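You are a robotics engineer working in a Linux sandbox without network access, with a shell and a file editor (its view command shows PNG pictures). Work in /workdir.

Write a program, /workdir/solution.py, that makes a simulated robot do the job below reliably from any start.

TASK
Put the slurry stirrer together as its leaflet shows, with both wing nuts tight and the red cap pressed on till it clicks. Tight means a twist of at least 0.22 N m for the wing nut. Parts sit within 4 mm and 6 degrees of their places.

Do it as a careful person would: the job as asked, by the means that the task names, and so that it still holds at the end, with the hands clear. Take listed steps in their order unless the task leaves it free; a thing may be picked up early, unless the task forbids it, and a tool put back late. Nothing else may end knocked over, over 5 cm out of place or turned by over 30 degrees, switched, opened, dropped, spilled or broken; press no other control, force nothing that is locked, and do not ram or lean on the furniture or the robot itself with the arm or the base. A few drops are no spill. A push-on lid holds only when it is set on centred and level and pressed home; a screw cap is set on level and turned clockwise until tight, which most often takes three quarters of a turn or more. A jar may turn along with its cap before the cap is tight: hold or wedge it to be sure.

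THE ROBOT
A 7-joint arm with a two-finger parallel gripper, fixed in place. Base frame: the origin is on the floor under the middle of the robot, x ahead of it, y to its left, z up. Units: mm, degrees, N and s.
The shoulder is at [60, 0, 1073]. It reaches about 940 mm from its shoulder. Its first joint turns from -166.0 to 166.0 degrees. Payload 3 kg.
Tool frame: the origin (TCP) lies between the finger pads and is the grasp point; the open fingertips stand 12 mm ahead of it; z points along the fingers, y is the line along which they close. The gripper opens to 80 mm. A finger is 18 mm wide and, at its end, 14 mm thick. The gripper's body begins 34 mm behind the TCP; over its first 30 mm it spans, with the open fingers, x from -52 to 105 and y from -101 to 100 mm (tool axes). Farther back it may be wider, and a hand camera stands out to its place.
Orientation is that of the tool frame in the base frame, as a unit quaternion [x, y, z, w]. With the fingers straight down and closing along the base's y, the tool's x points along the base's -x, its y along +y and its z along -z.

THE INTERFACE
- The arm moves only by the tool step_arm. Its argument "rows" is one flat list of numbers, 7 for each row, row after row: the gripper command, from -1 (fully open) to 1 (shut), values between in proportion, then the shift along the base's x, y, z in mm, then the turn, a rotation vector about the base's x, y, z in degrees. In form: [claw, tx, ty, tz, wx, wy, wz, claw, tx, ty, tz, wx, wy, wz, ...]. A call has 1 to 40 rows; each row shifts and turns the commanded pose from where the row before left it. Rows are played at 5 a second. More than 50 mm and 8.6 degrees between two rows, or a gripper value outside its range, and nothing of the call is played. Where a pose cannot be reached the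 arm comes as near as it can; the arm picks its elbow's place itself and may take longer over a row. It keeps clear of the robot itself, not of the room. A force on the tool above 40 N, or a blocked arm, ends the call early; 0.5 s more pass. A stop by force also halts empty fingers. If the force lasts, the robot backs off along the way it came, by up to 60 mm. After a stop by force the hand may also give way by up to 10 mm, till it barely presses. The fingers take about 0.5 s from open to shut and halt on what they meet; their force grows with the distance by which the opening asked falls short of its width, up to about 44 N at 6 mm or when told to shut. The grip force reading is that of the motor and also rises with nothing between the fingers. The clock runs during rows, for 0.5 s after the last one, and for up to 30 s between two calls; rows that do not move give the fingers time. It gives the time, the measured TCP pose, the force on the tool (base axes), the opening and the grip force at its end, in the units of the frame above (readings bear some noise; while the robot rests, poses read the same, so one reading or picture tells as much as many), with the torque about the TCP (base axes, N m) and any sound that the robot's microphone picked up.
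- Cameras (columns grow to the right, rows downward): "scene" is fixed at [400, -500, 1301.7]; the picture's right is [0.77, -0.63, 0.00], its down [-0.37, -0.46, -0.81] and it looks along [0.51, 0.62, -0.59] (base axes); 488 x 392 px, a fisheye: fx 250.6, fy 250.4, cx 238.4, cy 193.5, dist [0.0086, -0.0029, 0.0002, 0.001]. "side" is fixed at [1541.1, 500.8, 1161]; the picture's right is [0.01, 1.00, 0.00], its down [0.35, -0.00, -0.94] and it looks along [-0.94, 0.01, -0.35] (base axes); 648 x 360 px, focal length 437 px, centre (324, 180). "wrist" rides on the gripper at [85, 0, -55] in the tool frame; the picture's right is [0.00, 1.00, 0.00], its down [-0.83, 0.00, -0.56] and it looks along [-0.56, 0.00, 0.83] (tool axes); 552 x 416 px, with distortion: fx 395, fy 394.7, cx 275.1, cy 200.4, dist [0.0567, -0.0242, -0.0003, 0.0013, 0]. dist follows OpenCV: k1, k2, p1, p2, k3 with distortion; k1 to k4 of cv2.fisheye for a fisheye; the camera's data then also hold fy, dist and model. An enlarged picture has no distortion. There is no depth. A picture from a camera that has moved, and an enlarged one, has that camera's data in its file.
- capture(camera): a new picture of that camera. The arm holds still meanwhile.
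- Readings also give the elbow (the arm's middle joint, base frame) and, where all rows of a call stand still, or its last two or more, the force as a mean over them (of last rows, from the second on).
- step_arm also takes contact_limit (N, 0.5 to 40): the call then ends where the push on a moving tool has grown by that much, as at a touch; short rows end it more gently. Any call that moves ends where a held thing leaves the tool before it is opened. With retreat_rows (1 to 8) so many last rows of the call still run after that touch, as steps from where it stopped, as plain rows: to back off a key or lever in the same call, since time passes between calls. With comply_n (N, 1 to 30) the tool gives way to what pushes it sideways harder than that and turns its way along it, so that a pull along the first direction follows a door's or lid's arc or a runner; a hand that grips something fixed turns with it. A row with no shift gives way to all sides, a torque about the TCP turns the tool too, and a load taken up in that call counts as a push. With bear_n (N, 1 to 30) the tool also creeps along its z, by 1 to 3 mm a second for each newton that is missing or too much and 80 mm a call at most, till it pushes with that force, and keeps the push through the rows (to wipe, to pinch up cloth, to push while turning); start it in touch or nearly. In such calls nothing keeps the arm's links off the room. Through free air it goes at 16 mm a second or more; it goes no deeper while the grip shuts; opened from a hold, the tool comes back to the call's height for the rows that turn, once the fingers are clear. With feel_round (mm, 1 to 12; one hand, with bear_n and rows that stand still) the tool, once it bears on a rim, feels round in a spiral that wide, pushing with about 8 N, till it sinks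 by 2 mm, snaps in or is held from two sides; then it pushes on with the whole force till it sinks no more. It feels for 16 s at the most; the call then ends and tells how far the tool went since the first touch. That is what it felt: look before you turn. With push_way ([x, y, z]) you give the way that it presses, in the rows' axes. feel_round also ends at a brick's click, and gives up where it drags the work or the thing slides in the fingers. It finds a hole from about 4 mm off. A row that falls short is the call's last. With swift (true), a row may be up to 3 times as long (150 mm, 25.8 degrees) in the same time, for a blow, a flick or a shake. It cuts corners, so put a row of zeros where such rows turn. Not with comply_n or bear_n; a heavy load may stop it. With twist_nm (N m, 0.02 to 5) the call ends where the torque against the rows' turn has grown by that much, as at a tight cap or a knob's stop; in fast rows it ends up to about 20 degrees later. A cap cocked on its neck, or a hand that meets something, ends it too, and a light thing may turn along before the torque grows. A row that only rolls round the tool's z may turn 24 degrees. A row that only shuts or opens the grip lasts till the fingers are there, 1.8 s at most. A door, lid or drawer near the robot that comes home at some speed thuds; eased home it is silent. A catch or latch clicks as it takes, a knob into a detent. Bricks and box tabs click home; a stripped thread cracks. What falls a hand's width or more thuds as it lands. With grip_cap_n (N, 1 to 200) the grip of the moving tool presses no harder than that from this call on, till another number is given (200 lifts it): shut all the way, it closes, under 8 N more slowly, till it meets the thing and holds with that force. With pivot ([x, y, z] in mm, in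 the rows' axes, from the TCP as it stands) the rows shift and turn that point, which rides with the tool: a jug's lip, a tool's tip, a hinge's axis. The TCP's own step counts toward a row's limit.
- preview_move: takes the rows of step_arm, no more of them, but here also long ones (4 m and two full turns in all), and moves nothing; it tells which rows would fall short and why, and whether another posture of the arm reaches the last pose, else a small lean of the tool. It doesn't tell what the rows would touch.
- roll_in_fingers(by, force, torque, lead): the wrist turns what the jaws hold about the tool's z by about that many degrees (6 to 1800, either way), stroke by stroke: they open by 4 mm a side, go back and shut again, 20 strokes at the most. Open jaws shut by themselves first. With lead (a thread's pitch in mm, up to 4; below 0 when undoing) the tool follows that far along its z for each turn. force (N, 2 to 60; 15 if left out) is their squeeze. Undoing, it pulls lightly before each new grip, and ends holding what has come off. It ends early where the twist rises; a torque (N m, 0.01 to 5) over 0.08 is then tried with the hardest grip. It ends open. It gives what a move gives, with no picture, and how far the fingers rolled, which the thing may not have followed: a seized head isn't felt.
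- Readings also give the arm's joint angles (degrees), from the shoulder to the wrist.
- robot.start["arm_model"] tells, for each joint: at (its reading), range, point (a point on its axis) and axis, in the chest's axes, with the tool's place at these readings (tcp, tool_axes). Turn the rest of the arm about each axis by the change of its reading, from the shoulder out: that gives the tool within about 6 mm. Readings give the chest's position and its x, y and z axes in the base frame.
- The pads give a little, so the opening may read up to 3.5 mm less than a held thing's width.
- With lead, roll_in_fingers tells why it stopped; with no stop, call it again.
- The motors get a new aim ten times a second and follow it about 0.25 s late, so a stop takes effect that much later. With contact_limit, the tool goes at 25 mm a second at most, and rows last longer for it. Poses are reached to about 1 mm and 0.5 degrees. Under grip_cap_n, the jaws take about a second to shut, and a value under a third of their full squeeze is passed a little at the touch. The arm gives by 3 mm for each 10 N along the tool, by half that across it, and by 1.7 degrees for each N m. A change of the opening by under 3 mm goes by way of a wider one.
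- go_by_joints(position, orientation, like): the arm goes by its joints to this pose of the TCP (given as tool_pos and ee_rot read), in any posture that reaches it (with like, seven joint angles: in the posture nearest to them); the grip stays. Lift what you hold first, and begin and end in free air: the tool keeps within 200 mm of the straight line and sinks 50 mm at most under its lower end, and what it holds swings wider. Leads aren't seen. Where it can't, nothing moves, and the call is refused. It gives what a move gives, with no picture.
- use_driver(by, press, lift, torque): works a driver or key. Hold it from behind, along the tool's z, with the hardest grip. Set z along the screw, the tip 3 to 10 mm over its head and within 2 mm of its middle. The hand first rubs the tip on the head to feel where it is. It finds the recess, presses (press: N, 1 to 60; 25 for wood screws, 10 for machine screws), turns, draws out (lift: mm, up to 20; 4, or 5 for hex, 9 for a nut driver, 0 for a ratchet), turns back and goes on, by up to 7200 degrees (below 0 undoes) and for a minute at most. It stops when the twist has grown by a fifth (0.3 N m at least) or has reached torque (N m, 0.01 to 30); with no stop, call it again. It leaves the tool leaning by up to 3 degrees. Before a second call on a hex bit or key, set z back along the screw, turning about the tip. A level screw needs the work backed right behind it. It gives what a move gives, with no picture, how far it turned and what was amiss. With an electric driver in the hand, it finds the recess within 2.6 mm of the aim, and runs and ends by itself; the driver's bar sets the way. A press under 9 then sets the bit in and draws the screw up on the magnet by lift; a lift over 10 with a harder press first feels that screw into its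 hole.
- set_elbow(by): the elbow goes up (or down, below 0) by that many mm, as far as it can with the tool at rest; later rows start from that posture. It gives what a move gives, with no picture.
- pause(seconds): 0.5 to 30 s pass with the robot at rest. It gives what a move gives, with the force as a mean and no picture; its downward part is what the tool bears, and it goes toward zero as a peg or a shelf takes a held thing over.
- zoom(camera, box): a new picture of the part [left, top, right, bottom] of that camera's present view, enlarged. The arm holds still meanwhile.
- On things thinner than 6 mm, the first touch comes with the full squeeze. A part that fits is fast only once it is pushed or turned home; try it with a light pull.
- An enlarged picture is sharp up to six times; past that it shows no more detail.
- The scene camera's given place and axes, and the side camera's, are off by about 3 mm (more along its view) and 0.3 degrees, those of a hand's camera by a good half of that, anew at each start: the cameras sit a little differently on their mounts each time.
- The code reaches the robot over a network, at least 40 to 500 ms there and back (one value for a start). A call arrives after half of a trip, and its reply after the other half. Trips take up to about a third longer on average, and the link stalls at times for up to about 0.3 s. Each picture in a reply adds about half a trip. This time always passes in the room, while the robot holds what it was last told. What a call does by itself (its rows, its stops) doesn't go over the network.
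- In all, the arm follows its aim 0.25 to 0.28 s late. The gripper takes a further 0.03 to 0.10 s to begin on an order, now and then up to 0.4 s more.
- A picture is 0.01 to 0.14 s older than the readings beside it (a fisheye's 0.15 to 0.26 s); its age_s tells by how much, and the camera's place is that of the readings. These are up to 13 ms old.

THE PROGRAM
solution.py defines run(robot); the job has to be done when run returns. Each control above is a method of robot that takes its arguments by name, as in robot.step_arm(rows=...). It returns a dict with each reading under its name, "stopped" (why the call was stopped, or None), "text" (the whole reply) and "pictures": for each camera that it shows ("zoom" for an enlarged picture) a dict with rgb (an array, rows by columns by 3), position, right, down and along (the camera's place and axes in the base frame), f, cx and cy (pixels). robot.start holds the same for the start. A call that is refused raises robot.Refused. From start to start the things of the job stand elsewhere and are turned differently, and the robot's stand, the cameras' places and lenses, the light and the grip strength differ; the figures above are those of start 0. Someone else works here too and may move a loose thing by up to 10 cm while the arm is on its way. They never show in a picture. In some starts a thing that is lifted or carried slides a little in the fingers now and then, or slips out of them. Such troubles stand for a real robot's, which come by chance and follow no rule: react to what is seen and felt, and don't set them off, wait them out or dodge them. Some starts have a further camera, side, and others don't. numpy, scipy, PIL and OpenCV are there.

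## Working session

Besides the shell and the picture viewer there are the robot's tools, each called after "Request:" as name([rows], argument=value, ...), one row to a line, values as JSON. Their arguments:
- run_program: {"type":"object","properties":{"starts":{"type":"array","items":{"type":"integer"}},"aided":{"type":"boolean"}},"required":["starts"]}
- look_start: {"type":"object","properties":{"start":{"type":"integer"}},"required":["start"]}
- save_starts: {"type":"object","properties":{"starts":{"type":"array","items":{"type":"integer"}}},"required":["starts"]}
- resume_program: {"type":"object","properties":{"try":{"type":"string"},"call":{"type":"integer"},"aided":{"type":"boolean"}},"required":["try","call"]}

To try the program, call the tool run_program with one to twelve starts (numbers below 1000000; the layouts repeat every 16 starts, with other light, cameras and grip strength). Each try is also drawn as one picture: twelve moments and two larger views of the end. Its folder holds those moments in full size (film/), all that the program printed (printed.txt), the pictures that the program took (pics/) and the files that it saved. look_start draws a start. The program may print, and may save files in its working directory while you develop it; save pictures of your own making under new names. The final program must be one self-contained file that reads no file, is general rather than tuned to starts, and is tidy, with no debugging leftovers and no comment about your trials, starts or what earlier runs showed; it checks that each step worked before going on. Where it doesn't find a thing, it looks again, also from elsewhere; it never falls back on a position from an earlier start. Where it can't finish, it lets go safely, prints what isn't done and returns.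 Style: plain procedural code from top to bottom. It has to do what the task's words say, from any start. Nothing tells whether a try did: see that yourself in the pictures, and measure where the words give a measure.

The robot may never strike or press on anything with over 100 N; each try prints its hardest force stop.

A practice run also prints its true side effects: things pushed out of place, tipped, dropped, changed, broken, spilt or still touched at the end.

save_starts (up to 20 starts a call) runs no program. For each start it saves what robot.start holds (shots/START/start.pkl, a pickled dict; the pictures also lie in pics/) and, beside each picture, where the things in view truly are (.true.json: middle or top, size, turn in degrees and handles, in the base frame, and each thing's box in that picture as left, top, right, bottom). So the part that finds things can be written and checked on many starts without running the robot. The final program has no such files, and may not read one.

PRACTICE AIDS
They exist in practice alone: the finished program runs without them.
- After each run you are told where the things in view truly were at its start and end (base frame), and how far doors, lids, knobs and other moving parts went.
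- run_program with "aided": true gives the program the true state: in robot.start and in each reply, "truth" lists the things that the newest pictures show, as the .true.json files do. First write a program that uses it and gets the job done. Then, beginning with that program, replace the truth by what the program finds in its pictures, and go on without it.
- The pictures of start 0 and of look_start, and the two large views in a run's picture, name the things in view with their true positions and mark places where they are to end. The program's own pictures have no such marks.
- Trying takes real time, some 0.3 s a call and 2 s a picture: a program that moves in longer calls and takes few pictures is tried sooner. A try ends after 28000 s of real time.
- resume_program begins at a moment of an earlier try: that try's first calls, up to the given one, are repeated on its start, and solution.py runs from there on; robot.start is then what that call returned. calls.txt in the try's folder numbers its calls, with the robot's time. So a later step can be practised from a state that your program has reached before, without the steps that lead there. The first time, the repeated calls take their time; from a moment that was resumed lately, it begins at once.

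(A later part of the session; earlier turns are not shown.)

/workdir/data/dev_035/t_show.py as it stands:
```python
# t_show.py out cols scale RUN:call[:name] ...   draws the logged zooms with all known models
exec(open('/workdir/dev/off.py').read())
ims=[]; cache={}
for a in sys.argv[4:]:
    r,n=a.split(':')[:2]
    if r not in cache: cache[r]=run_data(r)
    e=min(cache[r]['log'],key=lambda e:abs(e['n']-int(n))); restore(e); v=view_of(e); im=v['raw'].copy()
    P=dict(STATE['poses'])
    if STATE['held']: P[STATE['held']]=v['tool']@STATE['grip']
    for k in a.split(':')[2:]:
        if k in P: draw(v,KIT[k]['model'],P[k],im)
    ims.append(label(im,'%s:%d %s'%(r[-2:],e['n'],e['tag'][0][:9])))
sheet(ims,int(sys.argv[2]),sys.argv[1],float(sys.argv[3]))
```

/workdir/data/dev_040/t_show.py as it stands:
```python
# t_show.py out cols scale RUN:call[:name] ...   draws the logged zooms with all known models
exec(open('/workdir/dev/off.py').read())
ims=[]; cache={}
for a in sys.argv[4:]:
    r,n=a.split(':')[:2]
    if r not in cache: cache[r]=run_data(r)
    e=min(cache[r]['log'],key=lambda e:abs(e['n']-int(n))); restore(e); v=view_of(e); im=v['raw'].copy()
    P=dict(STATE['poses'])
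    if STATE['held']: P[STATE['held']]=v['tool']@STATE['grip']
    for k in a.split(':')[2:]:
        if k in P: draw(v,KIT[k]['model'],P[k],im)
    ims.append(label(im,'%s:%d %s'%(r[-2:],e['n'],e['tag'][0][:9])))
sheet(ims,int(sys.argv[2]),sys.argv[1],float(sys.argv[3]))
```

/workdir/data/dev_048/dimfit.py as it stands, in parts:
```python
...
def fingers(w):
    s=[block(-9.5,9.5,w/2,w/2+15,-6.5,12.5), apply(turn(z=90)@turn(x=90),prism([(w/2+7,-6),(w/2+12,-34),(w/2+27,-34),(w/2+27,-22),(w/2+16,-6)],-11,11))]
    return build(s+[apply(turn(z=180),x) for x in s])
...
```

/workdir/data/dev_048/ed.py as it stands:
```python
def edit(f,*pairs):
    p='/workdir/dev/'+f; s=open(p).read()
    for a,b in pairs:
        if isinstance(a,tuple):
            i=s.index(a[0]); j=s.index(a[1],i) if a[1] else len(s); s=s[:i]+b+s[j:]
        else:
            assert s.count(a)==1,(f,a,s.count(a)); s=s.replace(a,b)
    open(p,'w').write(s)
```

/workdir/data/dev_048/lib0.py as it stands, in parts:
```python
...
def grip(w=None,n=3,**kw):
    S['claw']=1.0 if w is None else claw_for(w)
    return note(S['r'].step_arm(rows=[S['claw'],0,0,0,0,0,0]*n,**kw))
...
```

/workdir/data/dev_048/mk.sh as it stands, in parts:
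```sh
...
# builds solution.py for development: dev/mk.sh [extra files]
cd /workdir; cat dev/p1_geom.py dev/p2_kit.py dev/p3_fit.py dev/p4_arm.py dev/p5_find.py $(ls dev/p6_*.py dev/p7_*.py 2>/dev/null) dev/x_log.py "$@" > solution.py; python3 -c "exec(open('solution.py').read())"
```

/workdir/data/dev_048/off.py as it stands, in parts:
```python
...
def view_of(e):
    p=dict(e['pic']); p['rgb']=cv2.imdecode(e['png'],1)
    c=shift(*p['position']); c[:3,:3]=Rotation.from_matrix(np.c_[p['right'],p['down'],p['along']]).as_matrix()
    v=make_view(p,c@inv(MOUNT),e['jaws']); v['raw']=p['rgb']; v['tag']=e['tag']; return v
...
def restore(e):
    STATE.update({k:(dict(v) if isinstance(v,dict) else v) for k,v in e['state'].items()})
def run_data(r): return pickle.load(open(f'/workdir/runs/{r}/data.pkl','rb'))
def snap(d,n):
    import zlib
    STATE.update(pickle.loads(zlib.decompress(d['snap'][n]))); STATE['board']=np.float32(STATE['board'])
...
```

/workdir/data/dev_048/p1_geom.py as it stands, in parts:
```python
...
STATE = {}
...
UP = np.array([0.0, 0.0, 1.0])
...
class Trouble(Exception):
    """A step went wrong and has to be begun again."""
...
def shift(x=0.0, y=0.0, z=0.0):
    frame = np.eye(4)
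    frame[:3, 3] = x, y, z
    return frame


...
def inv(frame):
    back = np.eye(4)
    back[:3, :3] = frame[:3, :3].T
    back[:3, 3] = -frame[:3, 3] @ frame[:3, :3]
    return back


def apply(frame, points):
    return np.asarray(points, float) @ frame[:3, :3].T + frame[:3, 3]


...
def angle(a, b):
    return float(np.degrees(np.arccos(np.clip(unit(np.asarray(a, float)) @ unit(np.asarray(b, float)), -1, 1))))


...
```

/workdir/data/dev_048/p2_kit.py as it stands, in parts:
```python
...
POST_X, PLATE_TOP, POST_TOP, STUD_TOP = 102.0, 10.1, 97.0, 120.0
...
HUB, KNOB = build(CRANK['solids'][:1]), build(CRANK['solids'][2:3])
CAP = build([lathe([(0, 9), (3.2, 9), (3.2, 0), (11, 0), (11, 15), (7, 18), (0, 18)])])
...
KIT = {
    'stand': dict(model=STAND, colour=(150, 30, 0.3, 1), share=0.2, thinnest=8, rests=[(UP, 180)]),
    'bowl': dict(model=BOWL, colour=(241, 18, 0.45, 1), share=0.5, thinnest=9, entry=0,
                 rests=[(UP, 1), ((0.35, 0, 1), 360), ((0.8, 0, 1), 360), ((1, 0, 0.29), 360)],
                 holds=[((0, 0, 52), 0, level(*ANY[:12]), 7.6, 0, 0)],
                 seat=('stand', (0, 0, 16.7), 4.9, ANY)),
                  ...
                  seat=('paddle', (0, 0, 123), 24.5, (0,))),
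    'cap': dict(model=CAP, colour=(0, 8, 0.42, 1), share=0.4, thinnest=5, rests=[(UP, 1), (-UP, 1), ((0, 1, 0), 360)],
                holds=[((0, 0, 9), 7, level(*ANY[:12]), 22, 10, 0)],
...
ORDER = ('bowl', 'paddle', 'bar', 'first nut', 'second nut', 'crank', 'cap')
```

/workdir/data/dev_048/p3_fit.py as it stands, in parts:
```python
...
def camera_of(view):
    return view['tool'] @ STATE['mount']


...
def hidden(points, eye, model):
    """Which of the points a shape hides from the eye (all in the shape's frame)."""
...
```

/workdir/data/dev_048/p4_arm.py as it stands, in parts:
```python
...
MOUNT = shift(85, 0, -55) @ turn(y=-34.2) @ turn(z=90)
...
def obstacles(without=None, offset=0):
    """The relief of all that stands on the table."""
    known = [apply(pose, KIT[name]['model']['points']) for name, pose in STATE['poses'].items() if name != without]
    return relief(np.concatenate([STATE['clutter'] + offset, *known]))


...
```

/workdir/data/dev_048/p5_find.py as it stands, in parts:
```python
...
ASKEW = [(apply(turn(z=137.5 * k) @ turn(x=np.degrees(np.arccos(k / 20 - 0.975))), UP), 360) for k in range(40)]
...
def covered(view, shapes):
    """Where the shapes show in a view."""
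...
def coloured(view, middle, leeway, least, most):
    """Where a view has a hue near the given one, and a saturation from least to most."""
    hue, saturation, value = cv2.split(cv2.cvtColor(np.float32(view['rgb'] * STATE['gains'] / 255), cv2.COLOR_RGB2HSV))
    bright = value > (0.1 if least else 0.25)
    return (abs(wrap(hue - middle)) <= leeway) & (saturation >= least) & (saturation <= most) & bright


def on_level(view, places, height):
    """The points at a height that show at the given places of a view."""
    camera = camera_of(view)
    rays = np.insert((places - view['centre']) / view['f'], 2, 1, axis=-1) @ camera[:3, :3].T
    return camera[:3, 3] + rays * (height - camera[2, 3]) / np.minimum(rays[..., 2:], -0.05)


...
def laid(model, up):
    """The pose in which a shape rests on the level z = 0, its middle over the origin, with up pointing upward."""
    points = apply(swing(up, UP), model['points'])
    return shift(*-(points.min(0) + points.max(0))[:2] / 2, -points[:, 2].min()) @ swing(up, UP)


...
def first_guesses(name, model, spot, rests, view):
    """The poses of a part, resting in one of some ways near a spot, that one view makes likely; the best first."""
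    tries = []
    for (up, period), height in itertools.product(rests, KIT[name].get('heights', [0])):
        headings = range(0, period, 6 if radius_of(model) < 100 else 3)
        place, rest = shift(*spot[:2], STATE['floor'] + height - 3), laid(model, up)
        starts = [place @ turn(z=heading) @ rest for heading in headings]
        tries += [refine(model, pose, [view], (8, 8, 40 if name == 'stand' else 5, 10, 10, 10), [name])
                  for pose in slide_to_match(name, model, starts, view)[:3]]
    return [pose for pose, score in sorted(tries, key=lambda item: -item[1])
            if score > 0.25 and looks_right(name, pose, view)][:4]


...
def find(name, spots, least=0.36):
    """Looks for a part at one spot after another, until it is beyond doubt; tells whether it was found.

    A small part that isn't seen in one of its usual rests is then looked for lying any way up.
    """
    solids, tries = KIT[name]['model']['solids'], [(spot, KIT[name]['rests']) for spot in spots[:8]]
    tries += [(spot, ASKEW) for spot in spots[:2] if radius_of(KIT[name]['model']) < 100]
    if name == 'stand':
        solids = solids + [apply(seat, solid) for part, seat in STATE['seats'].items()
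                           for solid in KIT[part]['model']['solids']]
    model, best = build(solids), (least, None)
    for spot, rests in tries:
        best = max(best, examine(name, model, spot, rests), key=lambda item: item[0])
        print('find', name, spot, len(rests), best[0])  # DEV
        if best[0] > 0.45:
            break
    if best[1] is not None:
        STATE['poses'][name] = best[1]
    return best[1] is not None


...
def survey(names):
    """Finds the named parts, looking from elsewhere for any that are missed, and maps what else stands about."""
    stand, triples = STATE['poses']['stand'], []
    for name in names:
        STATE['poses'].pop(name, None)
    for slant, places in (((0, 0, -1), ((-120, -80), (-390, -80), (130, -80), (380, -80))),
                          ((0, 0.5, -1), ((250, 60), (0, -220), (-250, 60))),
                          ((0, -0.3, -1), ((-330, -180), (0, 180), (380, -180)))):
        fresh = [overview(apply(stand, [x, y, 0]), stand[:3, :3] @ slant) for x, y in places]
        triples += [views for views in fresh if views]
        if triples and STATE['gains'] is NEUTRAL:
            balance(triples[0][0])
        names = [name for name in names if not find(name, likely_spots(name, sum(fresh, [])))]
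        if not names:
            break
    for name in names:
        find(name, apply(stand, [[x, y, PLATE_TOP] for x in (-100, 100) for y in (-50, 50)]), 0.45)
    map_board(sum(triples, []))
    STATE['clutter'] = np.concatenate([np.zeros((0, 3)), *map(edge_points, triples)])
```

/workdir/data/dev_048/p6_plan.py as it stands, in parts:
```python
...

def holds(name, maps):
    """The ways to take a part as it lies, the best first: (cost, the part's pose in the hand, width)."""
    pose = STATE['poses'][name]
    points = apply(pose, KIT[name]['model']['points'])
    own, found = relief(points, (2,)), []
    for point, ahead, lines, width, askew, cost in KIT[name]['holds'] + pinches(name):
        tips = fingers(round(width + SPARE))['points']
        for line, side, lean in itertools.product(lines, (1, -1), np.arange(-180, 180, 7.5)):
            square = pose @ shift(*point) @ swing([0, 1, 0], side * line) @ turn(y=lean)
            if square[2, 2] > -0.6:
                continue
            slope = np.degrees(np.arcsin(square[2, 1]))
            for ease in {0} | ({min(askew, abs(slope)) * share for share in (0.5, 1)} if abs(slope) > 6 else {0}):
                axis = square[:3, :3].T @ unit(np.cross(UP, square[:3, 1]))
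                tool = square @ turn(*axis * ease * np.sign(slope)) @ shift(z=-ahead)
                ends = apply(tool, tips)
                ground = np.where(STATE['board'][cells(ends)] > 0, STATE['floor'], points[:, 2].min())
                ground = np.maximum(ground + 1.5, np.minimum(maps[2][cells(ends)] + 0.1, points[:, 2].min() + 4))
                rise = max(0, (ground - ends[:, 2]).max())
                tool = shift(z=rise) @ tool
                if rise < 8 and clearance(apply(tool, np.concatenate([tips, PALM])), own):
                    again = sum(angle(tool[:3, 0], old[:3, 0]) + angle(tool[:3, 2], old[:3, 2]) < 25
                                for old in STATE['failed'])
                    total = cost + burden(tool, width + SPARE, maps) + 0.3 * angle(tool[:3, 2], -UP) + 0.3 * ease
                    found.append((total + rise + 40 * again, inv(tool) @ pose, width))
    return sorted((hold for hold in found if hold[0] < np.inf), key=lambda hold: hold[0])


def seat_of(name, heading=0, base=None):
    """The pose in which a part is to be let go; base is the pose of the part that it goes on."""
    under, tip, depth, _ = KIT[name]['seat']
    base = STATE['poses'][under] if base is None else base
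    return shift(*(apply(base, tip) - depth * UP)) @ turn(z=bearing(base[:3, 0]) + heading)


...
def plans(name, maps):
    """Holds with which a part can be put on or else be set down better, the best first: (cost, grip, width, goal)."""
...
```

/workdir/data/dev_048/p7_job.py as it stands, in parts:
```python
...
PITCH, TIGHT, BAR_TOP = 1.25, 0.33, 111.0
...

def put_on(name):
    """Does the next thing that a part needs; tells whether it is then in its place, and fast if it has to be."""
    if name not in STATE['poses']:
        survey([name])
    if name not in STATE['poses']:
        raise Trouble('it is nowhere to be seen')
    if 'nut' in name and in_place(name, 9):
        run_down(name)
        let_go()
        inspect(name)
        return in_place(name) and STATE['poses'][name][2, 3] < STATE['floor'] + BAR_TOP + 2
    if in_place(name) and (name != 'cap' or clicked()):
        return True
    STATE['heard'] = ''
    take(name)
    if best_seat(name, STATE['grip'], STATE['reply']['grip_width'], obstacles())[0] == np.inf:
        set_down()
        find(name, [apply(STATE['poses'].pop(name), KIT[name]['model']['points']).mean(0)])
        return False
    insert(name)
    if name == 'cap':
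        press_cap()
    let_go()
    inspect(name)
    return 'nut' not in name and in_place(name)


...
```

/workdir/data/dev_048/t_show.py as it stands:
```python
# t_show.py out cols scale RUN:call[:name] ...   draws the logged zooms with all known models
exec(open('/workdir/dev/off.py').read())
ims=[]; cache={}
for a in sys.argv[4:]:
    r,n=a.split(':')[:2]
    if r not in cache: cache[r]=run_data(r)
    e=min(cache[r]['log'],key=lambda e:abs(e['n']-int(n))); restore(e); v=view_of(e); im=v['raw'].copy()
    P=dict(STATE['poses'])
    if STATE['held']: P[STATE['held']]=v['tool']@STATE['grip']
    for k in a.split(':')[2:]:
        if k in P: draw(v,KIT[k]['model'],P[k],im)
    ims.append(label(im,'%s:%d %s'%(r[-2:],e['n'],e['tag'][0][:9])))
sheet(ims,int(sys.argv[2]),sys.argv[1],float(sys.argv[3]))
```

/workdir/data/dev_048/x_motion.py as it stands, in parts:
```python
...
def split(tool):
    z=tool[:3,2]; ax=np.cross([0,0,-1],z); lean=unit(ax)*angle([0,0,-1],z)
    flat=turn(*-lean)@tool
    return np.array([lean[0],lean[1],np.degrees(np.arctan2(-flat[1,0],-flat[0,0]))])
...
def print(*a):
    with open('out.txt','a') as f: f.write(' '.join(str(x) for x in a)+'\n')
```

```bash
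cd /workdir && cat > dev/t_blind.py <<'E'
exec(open('/workdir/dev/off.py').read())
import glob
for f in sorted(glob.glob('/workdir/runs/0[2345]*/data.pkl')):
    r=f.split('/')[-2]
    try: d=run_data(r); out=open(f'/workdir/runs/{r}/out.txt').read().split('\n')
    except Exception: continue
    es=[e for e in d['log'] if e['state']['held']=='crank' and e['tag'][0]=='check_grip' and 'aim' in e['tag']]
    if not es: continue
    e=es[0]; g=e['state']['grip']; eye=(inv(g)@MOUNT)[:3,3]
    top=HUB['points'][HUB['points'][:,2]>15]
    h=hidden(top,eye,KNOB).mean(); h2=hidden(apply(g,top),MOUNT[:3,3],fingers(20)).mean()
    L=[l for l in out if ' crank in hand' in l]; I=[l for l in out if ' crank insert' in l]; S=[l for l in out if ' crank inspected' in l]
    print(r,'tcp',inv(g)[:3,3].round(),'eye',eye.round(),'hid %.2f %.2f'%(h,h2),'scores',[l.split()[-1] for l in L],'inserts',len(I),S[-1].split('tilt')[1] if S else '')
E
python3 dev/t_blind.py; python3 dev/t_show.py a.png 3 0.8 050_start314:571:crank 050_start314:574:crank 050_start314:607:crank 050_start315:419:crank 050_start315:422:crank 050_start315:412:crank
```

```text
020_start7 tcp [ 0.  0. 13.] eye [-83.   1.  70.] hid 0.00 0.09 scores ['0.62', '0.58'] inserts 1  2.57 yaw 1.84 score 0.52
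021_start35 tcp [54. -0. 34.] eye [135.  19.  91.] hid 0.35 0.30 scores ['0.42', '0.40'] inserts 1  3.05 yaw 0.41 score 0.55
021_start41 tcp [ 0.  0. 15.] eye [-87.   0.  67.] hid 0.00 0.09 scores ['0.41', '0.49', '0.50', '0.48', '0.50', '0.51'] inserts 1  2.31 yaw 0.58 score 0.52
021_start42 tcp [-1.  0. 15.] eye [83.  1. 71.] hid 0.02 0.09 scores ['0.30', '0.44', '0.48', '0.45', '0.28', '0.44', '0.48'] inserts 0  2.13 yaw -130.86 score 0.13
021_start43 tcp [56.  0. 38.] eye [138.  21.  94.] hid 0.29 0.32 scores ['0.44', '0.43'] inserts 1  2.54 yaw 1.86 score 0.54
021_start46 tcp [55. -0. 35.] eye [134.  45.  79.] hid 0.01 0.99 scores ['0.40', '0.43'] inserts 1  3.07 yaw -0.45 score 0.57
026_start37 tcp [-0.  0. 13.] eye [85.  0. 68.] hid 0.32 0.09 scores ['0.37', '0.46'] inserts 1  2.68 yaw 0.57 score 0.48
026_start42 tcp [-1. -1. 14.] eye [84. -1. 69.] hid 0.11 0.14 scores ['0.43', '0.48'] inserts 1  3.43 yaw 0.56 score 0.49
027_start36 tcp [ 1.  1. 13.] eye [86.  1. 69.] hid 0.29 0.10 scores ['0.44', '0.47'] inserts 1  2.53 yaw -1.25 score 0.47
027_start38 tcp [ 1.  1. 15.] eye [86.  1. 71.] hid 0.14 0.10 scores ['0.35', '0.41', '0.20', '0.55', '0.42', '0.47'] inserts 1  2.40 yaw 1.33 score 0.49
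027_start40 tcp [ 0. -1. 18.] eye [85. -4. 73.] hid 0.00 0.10 scores ['0.42', '0.48'] inserts 1  2.79 yaw -0.73 score 0.44
029_start44 tcp [ 1. -1. 13.] eye [92.  1. 57.] hid 1.00 0.11 scores ['0.42', '0.40'] inserts 1  3.09 yaw 1.54 score 0.51
029_start45 tcp [ 0. -1. 15.] eye [85.  1. 70.] hid 0.15 0.10 scores ['0.37', '0.41'] inserts 1  2.39 yaw 1.54 score 0.48
029_start47 tcp [55.  1. 35.] eye [106. -85.  52.] hid 0.00 0.00 scores ['0.49', '0.51'] inserts 1  2.59 yaw -0.45 score 0.48
029_start49 tcp [-0. -1. 14.] eye [85. -0. 70.] hid 0.15 0.09 scores ['0.41', '0.46'] inserts 1  2.45 yaw 1.14 score 0.49
029_start56 tcp [ 1. -0. 13.] eye [85. -1. 68.] hid 0.32 0.10 scores ['0.36', '0.44'] inserts 1  2.39 yaw 0.34 score 0.49
031_start64 tcp [-0. -0. 14.] eye [84. -0. 70.] hid 0.05 0.09 scores ['0.54', '0.37', '0.55', '0.43', '0.45'] inserts 1  2.51 yaw 0.58 score 0.49
031_start66 tcp [ 1. -1. 19.] eye [86. -1. 74.] hid 0.00 0.11 scores ['0.38', '0.48'] inserts 1  2.46 yaw 0.48 score 0.50
031_start70 tcp [ 1. -1. 12.] eye [86.  0. 67.] hid 0.45 0.10 scores ['0.42', '0.44'] inserts 1  2.85 yaw 1.31 score 0.48
031_start71 tcp [ 1. -0. 12.] eye [-86.  -1.  65.] hid 0.00 0.09 scores ['0.54', '0.52'] inserts 1  2.36 yaw 0.56 score 0.50
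032_start80 tcp [ 1. -0. 14.] eye [86.  0. 70.] hid 0.17 0.10 scores ['0.58', '0.42', '0.40', '0.45'] inserts 1  2.62 yaw 0.29 score 0.49
032_start81 tcp [-1. -0. 13.] eye [84.  0. 68.] hid 0.27 0.09 scores ['0.39', '0.44'] inserts 1  2.47 yaw 0.15 score 0.49
032_start83 tcp [56. -0. 37.] eye [138.  19.  93.] hid 0.34 0.32 scores ['0.36', '0.39'] inserts 1  3.19 yaw 0.07 score 0.59
032_start85 tcp [ 0.  0. 12.] eye [85.  0. 67.] hid 0.38 0.10 scores ['0.40', '0.42'] inserts 1  2.30 yaw 0.42 score 0.50
032_start90 tcp [-1.  0. 13.] eye [85.  0. 67.] hid 0.36 0.09 scores ['0.33', '0.43'] inserts 1  2.52 yaw -0.07 score 0.46
032_start94 tcp [55.  0. 37.] eye [ 75. -75. 101.] hid 0.00 0.00 scores ['0.36', '0.41', '0.43'] inserts 2  3.16 yaw 0.04 score 0.55
034_start90 tcp [-0.  0. 15.] eye [85.  0. 70.] hid 0.12 0.09 scores ['0.38', '0.43'] inserts 1  2.38 yaw 0.05 score 0.49
035_start108 tcp [-0.  0. 13.] eye [86. -0. 67.] hid 0.43 0.09 scores ['0.52', '0.35', '0.43'] inserts 1  3.26 yaw 0.89 score 0.49
037_start100 tcp [ 0. -0. 14.] eye [85. -0. 69.] hid 0.17 0.10 scores ['0.39', '0.45'] inserts 1  2.42 yaw 0.41 score 0.50
039_start103 tcp [ 0.  0. 12.] eye [-86.  -1.  64.] hid 0.00 0.09 scores ['0.54', '0.59'] inserts 1  3.12 yaw 1.81 score 0.49
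041_start205 tcp [ 2. -1. 12.] eye [87.  0. 67.] hid 0.52 0.12 scores ['0.34', '0.48'] inserts 1  2.37 yaw 0.73 score 0.49
041_start210 tcp [ 1.  0. 20.] eye [-79.   1.  83.] hid 0.00 0.09 scores ['0.50', '0.52'] inserts 1  2.56 yaw 0.54 score 0.48
046_start205 tcp [-1.  0. 15.] eye [84. -0. 69.] hid 0.14 0.09 scores ['0.40', '0.44'] inserts 1  2.41 yaw -0.08 score 0.50
046_start209 tcp [ 1. -0. 12.] eye [86. -1. 67.] hid 0.46 0.10 scores ['0.41', '0.46'] inserts 1  2.42 yaw 0.26 score 0.49
046_start212 tcp [ 1. -0. 15.] eye [86. -1. 70.] hid 0.19 0.10 scores ['0.41', '0.46'] inserts 1  2.95 yaw 0.12 score 0.49
046_start213 tcp [ 0. -0. 15.] eye [85.  1. 70.] hid 0.14 0.10 scores ['0.41', '0.46'] inserts 1  2.27 yaw 0.49 score 0.50
046_start214 tcp [ 0.  0. 14.] eye [86.  1. 69.] hid 0.28 0.10 scores ['0.43', '0.46'] inserts 1  2.37 yaw -0.06 score 0.49
046_start215 tcp [-1.  0. 15.] eye [-90.   1.  63.] hid 0.00 0.10 scores ['0.49', '0.53', '0.51'] inserts 1  2.72 yaw 0.53 score 0.47
046_start216 tcp [ 0.  1. 13.] eye [85.  1. 68.] hid 0.35 0.14 scores ['0.37', '0.43'] inserts 1  2.64 yaw 0.60 score 0.50
046_start219 tcp [54. -0. 36.] eye [136.  17.  91.] hid 0.40 0.28 scores ['0.35', '0.36', '0.36', '0.42', '0.48'] inserts 2  2.44 yaw 0.70 score 0.49
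046_start220 tcp [-0. -4. 12.] eye [95.  3. 46.] hid 1.00 0.20 scores ['0.50', '0.47', '0.42', '0.45'] inserts 1  2.70 yaw 0.45 score 0.49
046_start222 tcp [55. -0. 35.] eye [130.  39.  91.] hid 0.02 0.89 scores ['0.42', '0.39'] inserts 1  3.11 yaw -1.22 score 0.59
046_start224 tcp [-1. -0. 12.] eye [84. -1. 67.] hid 0.28 0.09 scores ['0.39', '0.46'] inserts 1  2.58 yaw 0.63 score 0.48
047_start223 tcp [56. -1. 36.] eye [109. -86.  49.] hid 0.00 0.01 scores ['0.47', '0.53'] inserts 1  2.65 yaw 0.57 score 0.48
050_start314 tcp [ 1.  2. 13.] eye [92. -3. 57.] hid 1.00 0.13 scores ['0.35', '0.38', '0.34'] inserts 26  3.24 yaw -4.86 score 0.61
050_start315 tcp [53. -1. 34.] eye [135.  19.  90.] hid 0.35 0.28 scores ['0.37', '0.42'] inserts 1  2.68 yaw 1.04 score 0.48
```

View /workdir/v/a.png

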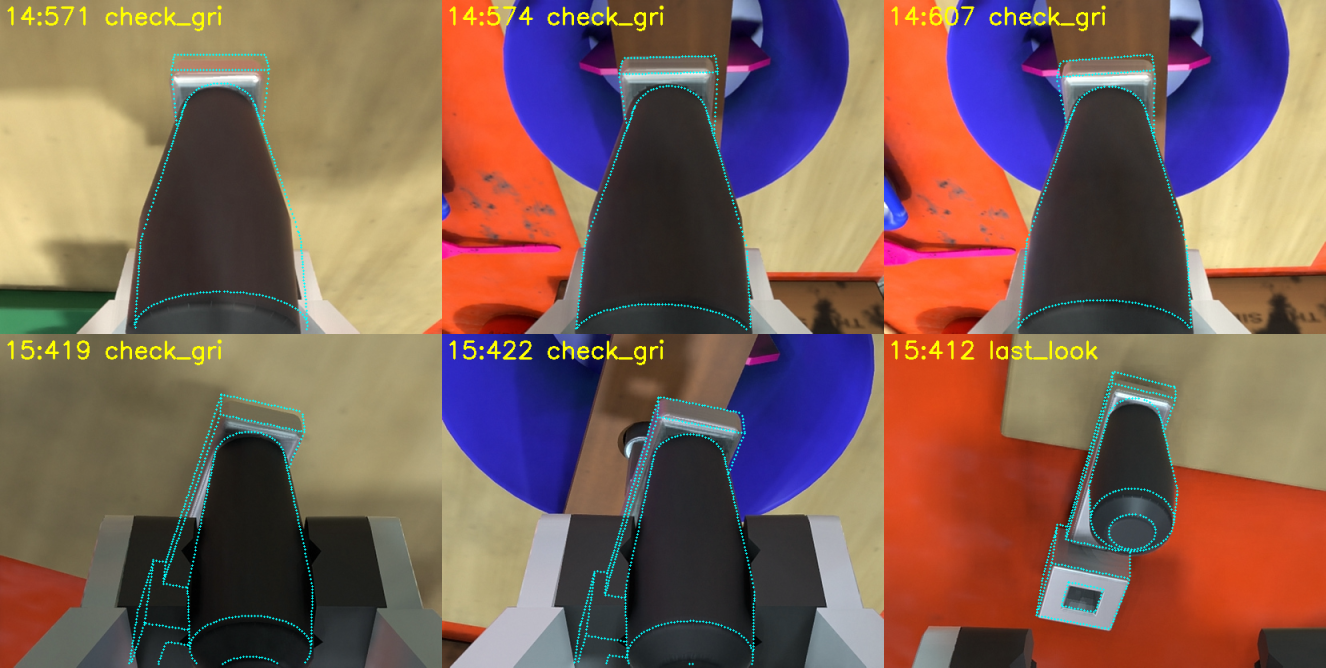

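```bash
cd /workdir && cat > dev/t_cap.py <<'E'
exec(open('/workdir/dev/off.py').read())
import glob,collections
rows=[]
for f in sorted(glob.glob('/workdir/runs/0[345]*/out.txt')):
    r=f.split('/')[-2]
    for l in open(f):
        w=l.split()
        if len(w)>7 and 'score' in w and 'colour' in w and w[w.index('colour')+1]=='True': rows.append((' '.join(w[2:w.index('score')]),float(w[w.index('score')+1]),r,w[0],w[-1]))
by=collections.defaultdict(list)
for x in rows: by[x[0]].append(x)
for k,v in by.items():
    s=np.array([x[1] for x in v]); print(k,len(s),'pct',np.percentile(s,[0,5,10,25,50,100]))
    print('    ',[(x[2][1:3]+':'+x[2][9:],x[3],x[1],x[4]) for x in v if 0.36<x[1]<0.48])
E
python3 dev/t_cap.py; python3 dev/t_show.py a.png 4 0.6 050_start314:85 050_start314:87 050_start314:91 050_start314:93 050_start314:81 050_start314:83 050_start314:89 050_start314:653:cap
```

```text
first nut 83 pct [0.14 0.18 0.19 0.49 0.6  0.8 ]
     [('46:223', '414', 0.37, '86'), ('46:223', '530', 0.47, '90'), ('46:223', '1234', 0.37, '104'), ('46:223', '1238', 0.45, '91'), ('46:223', '1354', 0.46, '88')]
second nut 54 pct [0.47 0.5  0.52 0.56 0.62 0.73]
     [('35:98', '427', 0.47, '118')]
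stand 26 pct [0.45 0.49 0.52 0.56 0.59 0.64]
     [('46:224', '14', 0.45, '0')]
bowl 33 pct [0.5  0.5  0.5  0.52 0.57 0.61]
     []
paddle 43 pct [0.55 0.57 0.58 0.58 0.62 0.67]
     []
bar 34 pct [0.48 0.5  0.5  0.64 0.67 0.77]
     []
crank 32 pct [0.44 0.48 0.5  0.52 0.54 0.69]
     [('32:83', '81', 0.47, '2'), ('32:94', '77', 0.44, '1')]
cap 29 pct [0.38 0.42 0.44 0.46 0.55 0.66]
     [('32:80', '89', 0.47, '2'), ('32:83', '85', 0.44, '1'), ('32:90', '85', 0.42, '1'), ('32:94', '91', 0.38, '1'), ('46:222', '83', 0.46, '1'), ('46:224', '98', 0.46, '1'), ('50:314', '87', 0.45, '1'), ('50:314', '91', 0.44, '91'), ('50:314', '93', 0.42, '91')]
```

View /workdir/v/a.png

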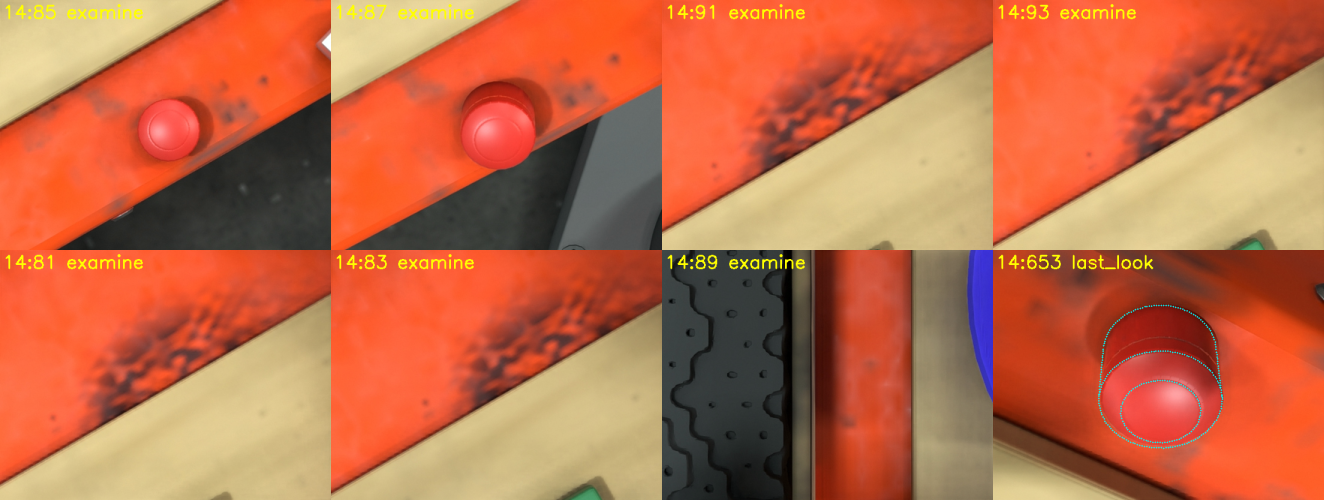

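```bash
cd /workdir && cat > dev/t_cap2.py <<'E'
exec(open('/workdir/dev/off.py').read())
import glob
def stats(pose,v):
    frame=inv(camera_of(v))@pose; shown=covered(v,[(CAP,frame)]); m=coloured(v,*KIT['cap']['colour'])
    inner=cv2.erode(np.uint8(shown),np.ones((13,13)))>0
    g=np.linalg.norm(np.dstack(v['slopes']),axis=2)
    return 'share %.2f inner %.2f grad med %.3f p75 %.3f'%(m[shown].mean(),m[inner].mean(),np.median(g[inner]),np.percentile(g[inner],75))
for f in sorted(glob.glob('/workdir/runs/0[2345]*/out.txt')):
    r=f.split('/')[-2]; L=[l.split() for l in open(f) if ' cap score ' in l and 'True' in l]
    if not L or not os.path.exists(f'/workdir/runs/{r}/data.pkl'): continue
    d=run_data(r)
    for w in L:
        n=int(w[0]); es=[e for e in d['log'] if e['n']<=n and e['tag'][0]=='examine']
        later=[e for e in d['log'] if e['n']>n and 'cap' in e['state']['poses']]
        if not later: continue
        pose=later[0]['state']['poses']['cap']
        e=es[-2] if es[-2]['n']>=n-3 else es[-1]
        if r=='050_start314' and n>88:
            e=es[-1]; restore(e); v=view_of(e); spot=on_level(v,v['size']/2,STATE['floor']+10)
            P=first_guesses('cap',CAP,spot,ASKEW,v); print(r,n,'STAIN',[stats(p,v) for p in P]); continue
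        restore(e); v=view_of(e)
        try: print(r,n,w[4],'tilt',w[-1],stats(pose,v))
        except Exception as x: print(r,n,'?')
E
python3 dev/t_cap2.py 2>&1 | grep -v Warn
```

```text
027_start34 89 0.53 tilt True share 0.85 inner 1.00 grad med 0.024 p75 0.035
027_start36 85 0.54 tilt True share 0.85 inner 1.00 grad med 0.024 p75 0.035
027_start36 554 0.62 tilt True share 0.85 inner 1.00 grad med 0.020 p75 0.029
027_start38 85 0.59 tilt True share 0.83 inner 0.99 grad med 0.025 p75 0.036
027_start38 833 0.59 tilt True share 0.84 inner 1.00 grad med 0.018 p75 0.025
027_start40 93 0.58 tilt True share 0.84 inner 1.00 grad med 0.021 p75 0.032
027_start40 721 0.59 tilt True share 0.83 inner 1.00 grad med 0.021 p75 0.031
029_start44 83 0.64 tilt True share 0.83 inner 0.99 grad med 0.023 p75 0.034
029_start45 93 0.63 tilt True share 0.83 inner 1.00 grad med 0.021 p75 0.032
029_start47 85 0.62 tilt True share 0.84 inner 1.00 grad med 0.022 p75 0.034
029_start48 91 0.51 tilt True share 0.87 inner 0.99 grad med 0.030 p75 0.040
029_start49 85 0.59 tilt True share 0.83 inner 1.00 grad med 0.022 p75 0.031
029_start56 83 0.52 tilt True share 0.83 inner 1.00 grad med 0.021 p75 0.031
029_start56 470 0.50 tilt True share 0.75 inner 0.98 grad med 0.029 p75 0.051
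029_start56 492 0.52 tilt True share 0.83 inner 1.00 grad med 0.021 p75 0.031
031_start64 85 0.49 tilt True share 0.87 inner 1.00 grad med 0.025 p75 0.037
031_start64 927 0.60 tilt True share 0.83 inner 1.00 grad med 0.021 p75 0.031
031_start66 93 0.62 tilt True share 0.85 inner 0.99 grad med 0.024 p75 0.035
031_start67 87 0.42 tilt True share 0.86 inner 0.98 grad med 0.025 p75 0.037
031_start68 83 0.62 tilt True share 0.87 inner 1.00 grad med 0.024 p75 0.035
031_start70 85 0.65 tilt True share 0.84 inner 1.00 grad med 0.021 p75 0.031
031_start70 562 0.61 tilt True share 0.83 inner 1.00 grad med 0.023 p75 0.032
031_start71 81 0.45 tilt True share 0.89 inner 0.99 grad med 0.027 p75 0.039
031_start71 644 0.58 tilt True share 0.82 inner 0.99 grad med 0.021 p75 0.032
032_start80 89 0.47 tilt 2 share 0.86 inner 0.99 grad med 0.027 p75 0.038
032_start81 83 0.63 tilt 1 share 0.83 inner 1.00 grad med 0.021 p75 0.032
032_start83 85 0.44 tilt 1 share 0.83 inner 0.95 grad med 0.025 p75 0.036
032_start85 81 0.55 tilt 2 share 0.84 inner 1.00 grad med 0.025 p75 0.034
032_start90 85 0.42 tilt 1 share 0.88 inner 1.00 grad med 0.026 p75 0.037
032_start94 91 0.38 tilt 1 share 0.84 inner 1.00 grad med 0.021 p75 0.030
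035_start100 81 0.49 tilt 1 share 0.85 inner 0.99 grad med 0.024 p75 0.034
035_start103 81 0.50 tilt 1 share 0.89 inner 1.00 grad med 0.027 p75 0.038
035_start108 87 0.65 tilt 1 share 0.82 inner 0.99 grad med 0.022 p75 0.033
035_start108 644 0.65 tilt 0 share 0.83 inner 1.00 grad med 0.018 p75 0.028
035_start98 83 0.59 tilt 1 share 0.87 inner 0.99 grad med 0.024 p75 0.035
041_start205 81 0.63 tilt 1 share 0.83 inner 0.99 grad med 0.023 p75 0.033
041_start210 83 0.52 tilt 1 share 0.86 inner 1.00 grad med 0.025 p75 0.035
046_start205 81 0.56 tilt 1 share 0.83 inner 1.00 grad med 0.023 p75 0.033
046_start209 87 0.65 tilt 1 share 0.83 inner 1.00 grad med 0.021 p75 0.033
046_start212 81 0.62 tilt 0 share 0.84 inner 0.98 grad med 0.025 p75 0.035
046_start213 81 0.57 tilt 2 share 0.84 inner 1.00 grad med 0.022 p75 0.030
046_start214 81 0.58 tilt 1 share 0.84 inner 1.00 grad med 0.021 p75 0.029
046_start215 81 0.49 tilt 1 share 0.89 inner 1.00 grad med 0.026 p75 0.036
046_start216 81 0.54 tilt 2 share 0.83 inner 1.00 grad med 0.022 p75 0.034
046_start219 81 0.62 tilt 1 share 0.83 inner 1.00 grad med 0.020 p75 0.029
046_start220 85 0.62 tilt 1 share 0.83 inner 1.00 grad med 0.023 p75 0.033
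046_start222 83 0.46 tilt 1 share 0.83 inner 1.00 grad med 0.021 p75 0.030
046_start223 85 0.66 tilt 1 share 0.84 inner 1.00 grad med 0.023 p75 0.034
046_start224 98 0.46 tilt 1 share 0.88 inner 1.00 grad med 0.026 p75 0.036
050_start314 87 0.45 tilt 1 share 0.86 inner 0.98 grad med 0.026 p75 0.037
050_start314 91 STAIN ['share 0.44 inner 0.47 grad med 0.029 p75 0.045', 'share 0.44 inner 0.47 grad med 0.029 p75 0.045', 'share 0.44 inner 0.47 grad med 0.029 p75 0.045', 'share 0.44 inner 0.47 grad med 0.029 p75 0.045']
050_start314 93 STAIN ['share 0.51 inner 0.52 grad med 0.028 p75 0.044', 'share 0.51 inner 0.52 grad med 0.028 p75 0.045', 'share 0.51 inner 0.52 grad med 0.028 p75 0.045', 'share 0.51 inner 0.52 grad med 0.028 p75 0.044']
050_start315 81 0.58 tilt 1 share 0.84 inner 1.00 grad med 0.018 p75 0.027
```

```bash
cd /workdir && python3 - <<'E'
exec(open('dev/ed.py').read())
edit('p2_kit.py',("colour=(0, 8, 0.42, 1), share=0.4,","colour=(0, 8, 0.42, 1), share=0.6,"))
edit('p6_plan.py',("""def holds(name, maps):""","""def blindness(name, grip):
    \"\"\"What speaks against a grip because the crank's knob, or the fingers round it, would hide its hub.\"\"\"
    if name != 'crank':
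        return 0
    top = HUB['points'][HUB['points'][:, 2] > 15][::4]
    return 35 * hidden(top, (inv(grip) @ MOUNT)[:3, 3], KNOB).mean() ** 2 + max(0, -grip[0, 3] - 10)


def holds(name, maps):"""),
("found.append((total + rise + 40 * again, inv(tool) @ pose, width))","grip = inv(tool) @ pose\n                    found.append((total + rise + 40 * again + blindness(name, grip), grip, width))"))
edit('p5_find.py',("place, rest = shift(*spot[:2], STATE['floor'] + height - 3), laid(model, up)","place, rest = shift(*spot + (height - 13) * UP), laid(model, up)"),
("""    A small part that isn't seen in one of its usual rests is then looked for lying any way up.""",
"""    A spot is 10 mm over what the part may lie on. A small part that isn't seen in one of its usual rests is then
    looked for lying any way up."""),
("[[x, y, PLATE_TOP] for x in (-100, 100)","[[x, y, PLATE_TOP + 10] for x in (-100, 100)"))
edit('p7_job.py',("""def put_on(name):
    \"\"\"Does the next thing that a part needs; tells whether it is then in its place, and fast if it has to be.\"\"\"
    if name not in STATE['poses']:
        survey([name])
    if name not in STATE['poses']:
        raise Trouble('it is nowhere to be seen')
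""","""def look_for(name):
    \"\"\"Finds a missing part: one that goes on over the bar may be perched there askew; else it is somewhere about.\"\"\"
    over_seat = seat_of(name) @ shift(*KIT[name]['model']['points'].mean(0)[:2])
    if name in ORDER[:3] or not find(name, [np.r_[over_seat[:2, 3], STATE['floor'] + BAR_TOP + 15]], 0.45):
        survey([name])
    if name not in STATE['poses']:
        raise Trouble('it is nowhere to be seen')


def put_on(name):
    \"\"\"Does the next thing that a part needs; tells whether it is then in its place, and fast if it has to be.\"\"\"
    if name not in STATE['poses']:
        look_for(name)
"""),
("find(name, [apply(STATE['poses'].pop(name), KIT[name]['model']['points']).mean(0)])",
 "middle = apply(STATE['poses'].pop(name), KIT[name]['model']['points']).mean(0)\n        find(name, [np.r_[middle[:2], STATE['floor'] + 10]])"))
E
cat > dev/t_hold3.py <<'E'
exec(open('/workdir/dev/off.py').read())
import glob
_b=blindness
for f in sorted(glob.glob('/workdir/runs/0[345]*/out.txt')):
    r=f.split('/')[-2]
    for l in open(f):
        if ' crank hold ' not in l: continue
        try: d=run_data(r); snap(d,int(l.split()[0]))
        except Exception as x: continue
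        STATE['reply']={'grip_width':80}; STATE.setdefault('tried',[]); maps=obstacles('crank'); out=[]
        for blindness in (lambda *a:0,_b):
            P=plans('crank',maps)
            if P:
                c,g,w,goal=P[0]; out.append('cost %3.0f w %.0f eye %s tilt %.0f b %.0f'%(c,w,(inv(g)@MOUNT)[:3,3].round(),angle(goal[:3,2],UP),_b('crank',g)))
        print(r,l.split()[0],' -> '.join(out))
E
python3 dev/t_hold3.py; grep "DONE" runs/050_start315/out.txt
```

```text
031_start64 661 cost  23 w 22 eye [85.  0. 69.] tilt 0 b 0 -> cost  23 w 22 eye [85.  0. 69.] tilt 0 b 0
031_start64 748 cost 124 w 19 eye [ 55. 107.  15.] tilt 0 b 0 -> cost 124 w 19 eye [ 55. 107.  15.] tilt 0 b 0
031_start64 772 cost  20 w 22 eye [85.  0. 69.] tilt 0 b 0 -> cost  20 w 22 eye [85.  0. 69.] tilt 0 b 0
031_start64 825 cost  32 w 22 eye [76.  0. 81.] tilt 0 b 0 -> cost  32 w 22 eye [76.  0. 81.] tilt 0 b 0
031_start64 847 cost  27 w 22 eye [85.  0. 69.] tilt 0 b 0 -> cost  27 w 22 eye [85.  0. 69.] tilt 0 b 0
031_start66 826 cost  49 w 22 eye [-76. -12.  84.] tilt 0 b 0 -> cost  49 w 22 eye [-76. -12.  84.] tilt 0 b 0
031_start68 542 cost  23 w 22 eye [85.  0. 69.] tilt 0 b 0 -> cost  23 w 22 eye [85.  0. 69.] tilt 0 b 0
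031_start68 592 cost 268 w 22 eye [-55.  -0. -81.] tilt 144 b 0 -> cost 268 w 22 eye [-55.  -0. -81.] tilt 144 b 0
031_start68 640 cost 262 w 22 eye [-55.  -0. -81.] tilt 144 b 0 -> cost 262 w 22 eye [-55.  -0. -81.] tilt 144 b 0
031_start68 662 cost 244 w 19 eye [151. -25.  62.] tilt 80 b 47 -> cost 246 w 19 eye [ 51.   1. -73.] tilt 80 b 0
031_start68 687 cost 245 w 19 eye [152. -25.  60.] tilt 80 b 46 -> cost 248 w 19 eye [ 52.   2. -75.] tilt 80 b 0
031_start68 709 cost 240 w 19 eye [151. -25.  62.] tilt 80 b 47 -> cost 243 w 19 eye [ 51.   1. -73.] tilt 80 b 0
031_start68 731 cost 244 w 19 eye [151. -25.  62.] tilt 80 b 47 -> cost 246 w 19 eye [ 51.   1. -73.] tilt 80 b 0
031_start68 753 cost 244 w 19 eye [151. -25.  61.] tilt 80 b 46 -> cost 247 w 19 eye [ 51.   1. -74.] tilt 80 b 0
031_start68 775 cost 244 w 19 eye [151. -25.  61.] tilt 80 b 47 -> cost 246 w 19 eye [ 51.   2. -74.] tilt 80 b 0
031_start68 797 cost 245 w 19 eye [152. -25.  60.] tilt 80 b 46 -> cost 248 w 19 eye [ 52.   2. -75.] tilt 80 b 0
031_start68 822 cost 243 w 19 eye [152. -25.  61.] tilt 80 b 46 -> cost 246 w 19 eye [ 52.   2. -74.] tilt 80 b 0
031_start68 844 cost 242 w 19 eye [151. -25.  61.] tilt 80 b 47 -> cost 244 w 19 eye [ 51.   2. -74.] tilt 80 b 0
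031_start68 866 cost 241 w 19 eye [151. -25.  61.] tilt 80 b 47 -> cost 243 w 19 eye [ 51.   2. -74.] tilt 80 b 0
031_start68 890 cost 241 w 19 eye [152. -25.  60.] tilt 80 b 46 -> cost 244 w 19 eye [ 52.   2. -75.] tilt 80 b 0
031_start68 912 cost 239 w 19 eye [152. -25.  60.] tilt 80 b 46 -> cost 242 w 19 eye [ 52.   2. -75.] tilt 80 b 0
031_start68 936 cost 237 w 19 eye [151. -25.  61.] tilt 80 b 47 -> cost 239 w 19 eye [ 51.   1. -73.] tilt 80 b 0
031_start68 958 cost 235 w 19 eye [151. -25.  63.] tilt 80 b 47 -> cost 237 w 19 eye [ 51.   1. -72.] tilt 80 b 0
031_start68 981 cost 235 w 19 eye [151. -25.  62.] tilt 80 b 47 -> cost 238 w 19 eye [ 51.   1. -73.] tilt 80 b 0
031_start68 1005 cost 235 w 19 eye [151. -25.  62.] tilt 80 b 47 -> cost 237 w 19 eye [ 51.   1. -73.] tilt 80 b 0
031_start68 1027 cost 237 w 19 eye [152. -25.  60.] tilt 80 b 46 -> cost 240 w 19 eye [ 52.   2. -75.] tilt 80 b 0
031_start70 485 cost  28 w 22 eye [85.  0. 69.] tilt 0 b 0 -> cost  28 w 22 eye [85.  0. 69.] tilt 0 b 0
031_start71 566 cost  26 w 22 eye [-85.  -0.  69.] tilt 0 b 0 -> cost  26 w 22 eye [-85.  -0.  69.] tilt 0 b 0
032_start80 419 cost  23 w 22 eye [85.  0. 69.] tilt 0 b 0 -> cost  23 w 22 eye [85.  0. 69.] tilt 0 b 0
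032_start80 469 cost  20 w 22 eye [85.  0. 69.] tilt 0 b 0 -> cost  20 w 22 eye [85.  0. 69.] tilt 0 b 0
032_start80 519 cost  18 w 22 eye [85.  0. 69.] tilt 0 b 0 -> cost  18 w 22 eye [85.  0. 69.] tilt 0 b 0
032_start81 505 cost  21 w 22 eye [85.  0. 69.] tilt 0 b 0 -> cost  21 w 22 eye [85.  0. 69.] tilt 0 b 0
032_start83 422 cost  51 w 19 eye [137.  22.  91.] tilt 0 b 60 -> cost  57 w 19 eye [ -5. -60.  91.] tilt 0 b 0
032_start85 449 cost  21 w 22 eye [85.  0. 69.] tilt 0 b 0 -> cost  21 w 22 eye [85.  0. 69.] tilt 0 b 0
032_start90 428 cost  20 w 22 eye [85.  0. 69.] tilt 0 b 0 -> cost  20 w 22 eye [85.  0. 69.] tilt 0 b 0
032_start94 607 cost  69 w 19 eye [ 75. -74. 102.] tilt 0 b 8 -> cost  75 w 19 eye [80. 94. 67.] tilt 0 b 0
034_start90 288 cost  20 w 22 eye [85.  0. 69.] tilt 0 b 0 -> cost  20 w 22 eye [85.  0. 69.] tilt 0 b 0
035_start108 490 cost  39 w 22 eye [98.  0. 46.] tilt 0 b 35 -> cost  52 w 19 eye [55. 85. 91.] tilt 0 b 0
035_start108 513 cost  18 w 22 eye [85.  0. 70.] tilt 0 b 0 -> cost  18 w 22 eye [85.  0. 70.] tilt 0 b 0
035_start108 561 cost  21 w 22 eye [85.  0. 70.] tilt 0 b 0 -> cost  21 w 22 eye [85.  0. 70.] tilt 0 b 0
037_start100 347 cost  24 w 22 eye [85.  0. 69.] tilt 0 b 0 -> cost  24 w 22 eye [85.  0. 69.] tilt 0 b 0
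039_start103 492 cost  26 w 22 eye [-85.   0.  70.] tilt 0 b 0 -> cost  26 w 22 eye [-85.   0.  70.] tilt 0 b 0
041_start205 416 cost  20 w 22 eye [85.  0. 69.] tilt 0 b 0 -> cost  20 w 22 eye [85.  0. 69.] tilt 0 b 0
041_start210 673 cost  49 w 22 eye [-76. -12.  83.] tilt 0 b 0 -> cost  49 w 22 eye [-76. -12.  83.] tilt 0 b 0
046_start205 432 cost  20 w 22 eye [85.  0. 69.] tilt 0 b 0 -> cost  20 w 22 eye [85.  0. 69.] tilt 0 b 0
046_start209 568 cost  21 w 22 eye [85.  0. 69.] tilt 0 b 0 -> cost  21 w 22 eye [85.  0. 69.] tilt 0 b 0
046_start212 415 cost  23 w 22 eye [85.  0. 69.] tilt 0 b 0 -> cost  23 w 22 eye [85.  0. 69.] tilt 0 b 0
046_start213 412 cost  21 w 22 eye [85.  0. 70.] tilt 0 b 0 -> cost  21 w 22 eye [85.  0. 70.] tilt 0 b 0
046_start214 455 cost  23 w 22 eye [85.  0. 69.] tilt 0 b 0 -> cost  23 w 22 eye [85.  0. 69.] tilt 0 b 0
046_start215 400 cost  26 w 22 eye [-85.  -0.  69.] tilt 0 b 0 -> cost  26 w 22 eye [-85.  -0.  69.] tilt 0 b 0
046_start216 445 cost  23 w 22 eye [85.  0. 69.] tilt 0 b 0 -> cost  23 w 22 eye [85.  0. 69.] tilt 0 b 0
046_start219 454 cost  51 w 19 eye [137.  22.  91.] tilt 0 b 60 -> cost  52 w 19 eye [-27. -22.  91.] tilt 0 b 0
046_start219 487 cost  27 w 22 eye [85.  0. 69.] tilt 0 b 0 -> cost  27 w 22 eye [85.  0. 69.] tilt 0 b 0
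046_start220 503 cost  40 w 22 eye [98.  0. 47.] tilt 0 b 35 -> cost  52 w 19 eye [55. 85. 91.] tilt 0 b 0
046_start220 560 cost  21 w 22 eye [85.  0. 70.] tilt 0 b 0 -> cost  21 w 22 eye [85.  0. 70.] tilt 0 b 0
046_start222 426 cost  62 w 19 eye [129.  42.  91.] tilt 0 b 38 -> cost  70 w 19 eye [33. 82. 91.] tilt 0 b 0
046_start224 443 cost  23 w 22 eye [85.  0. 69.] tilt 0 b 0 -> cost  23 w 22 eye [85.  0. 69.] tilt 0 b 0
047_start223 362 cost  79 w 19 eye [105. -87.  54.] tilt 0 b 3 -> cost  82 w 19 eye [105. -87.  54.] tilt 0 b 3
050_start314 511 cost  20 w 22 eye [85.  0. 69.] tilt 0 b 0 -> cost  20 w 22 eye [85.  0. 69.] tilt 0 b 0
050_start314 559 cost  27 w 22 eye [92.  0. 60.] tilt 0 b 35 -> cost  28 w 22 eye [76.  0. 83.] tilt 0 b 0
050_start315 407 cost  51 w 19 eye [137.  22.  91.] tilt 0 b 60 -> cost  52 w 19 eye [-27. -22.  91.] tilt 0 b 0
 113  227 DONE bowl
 143  285 DONE paddle
 190  367 DONE bar
 297  559 DONE first nut
 406  759 DONE second nut
 438  825 DONE crank
 477  899 DONE cap
```

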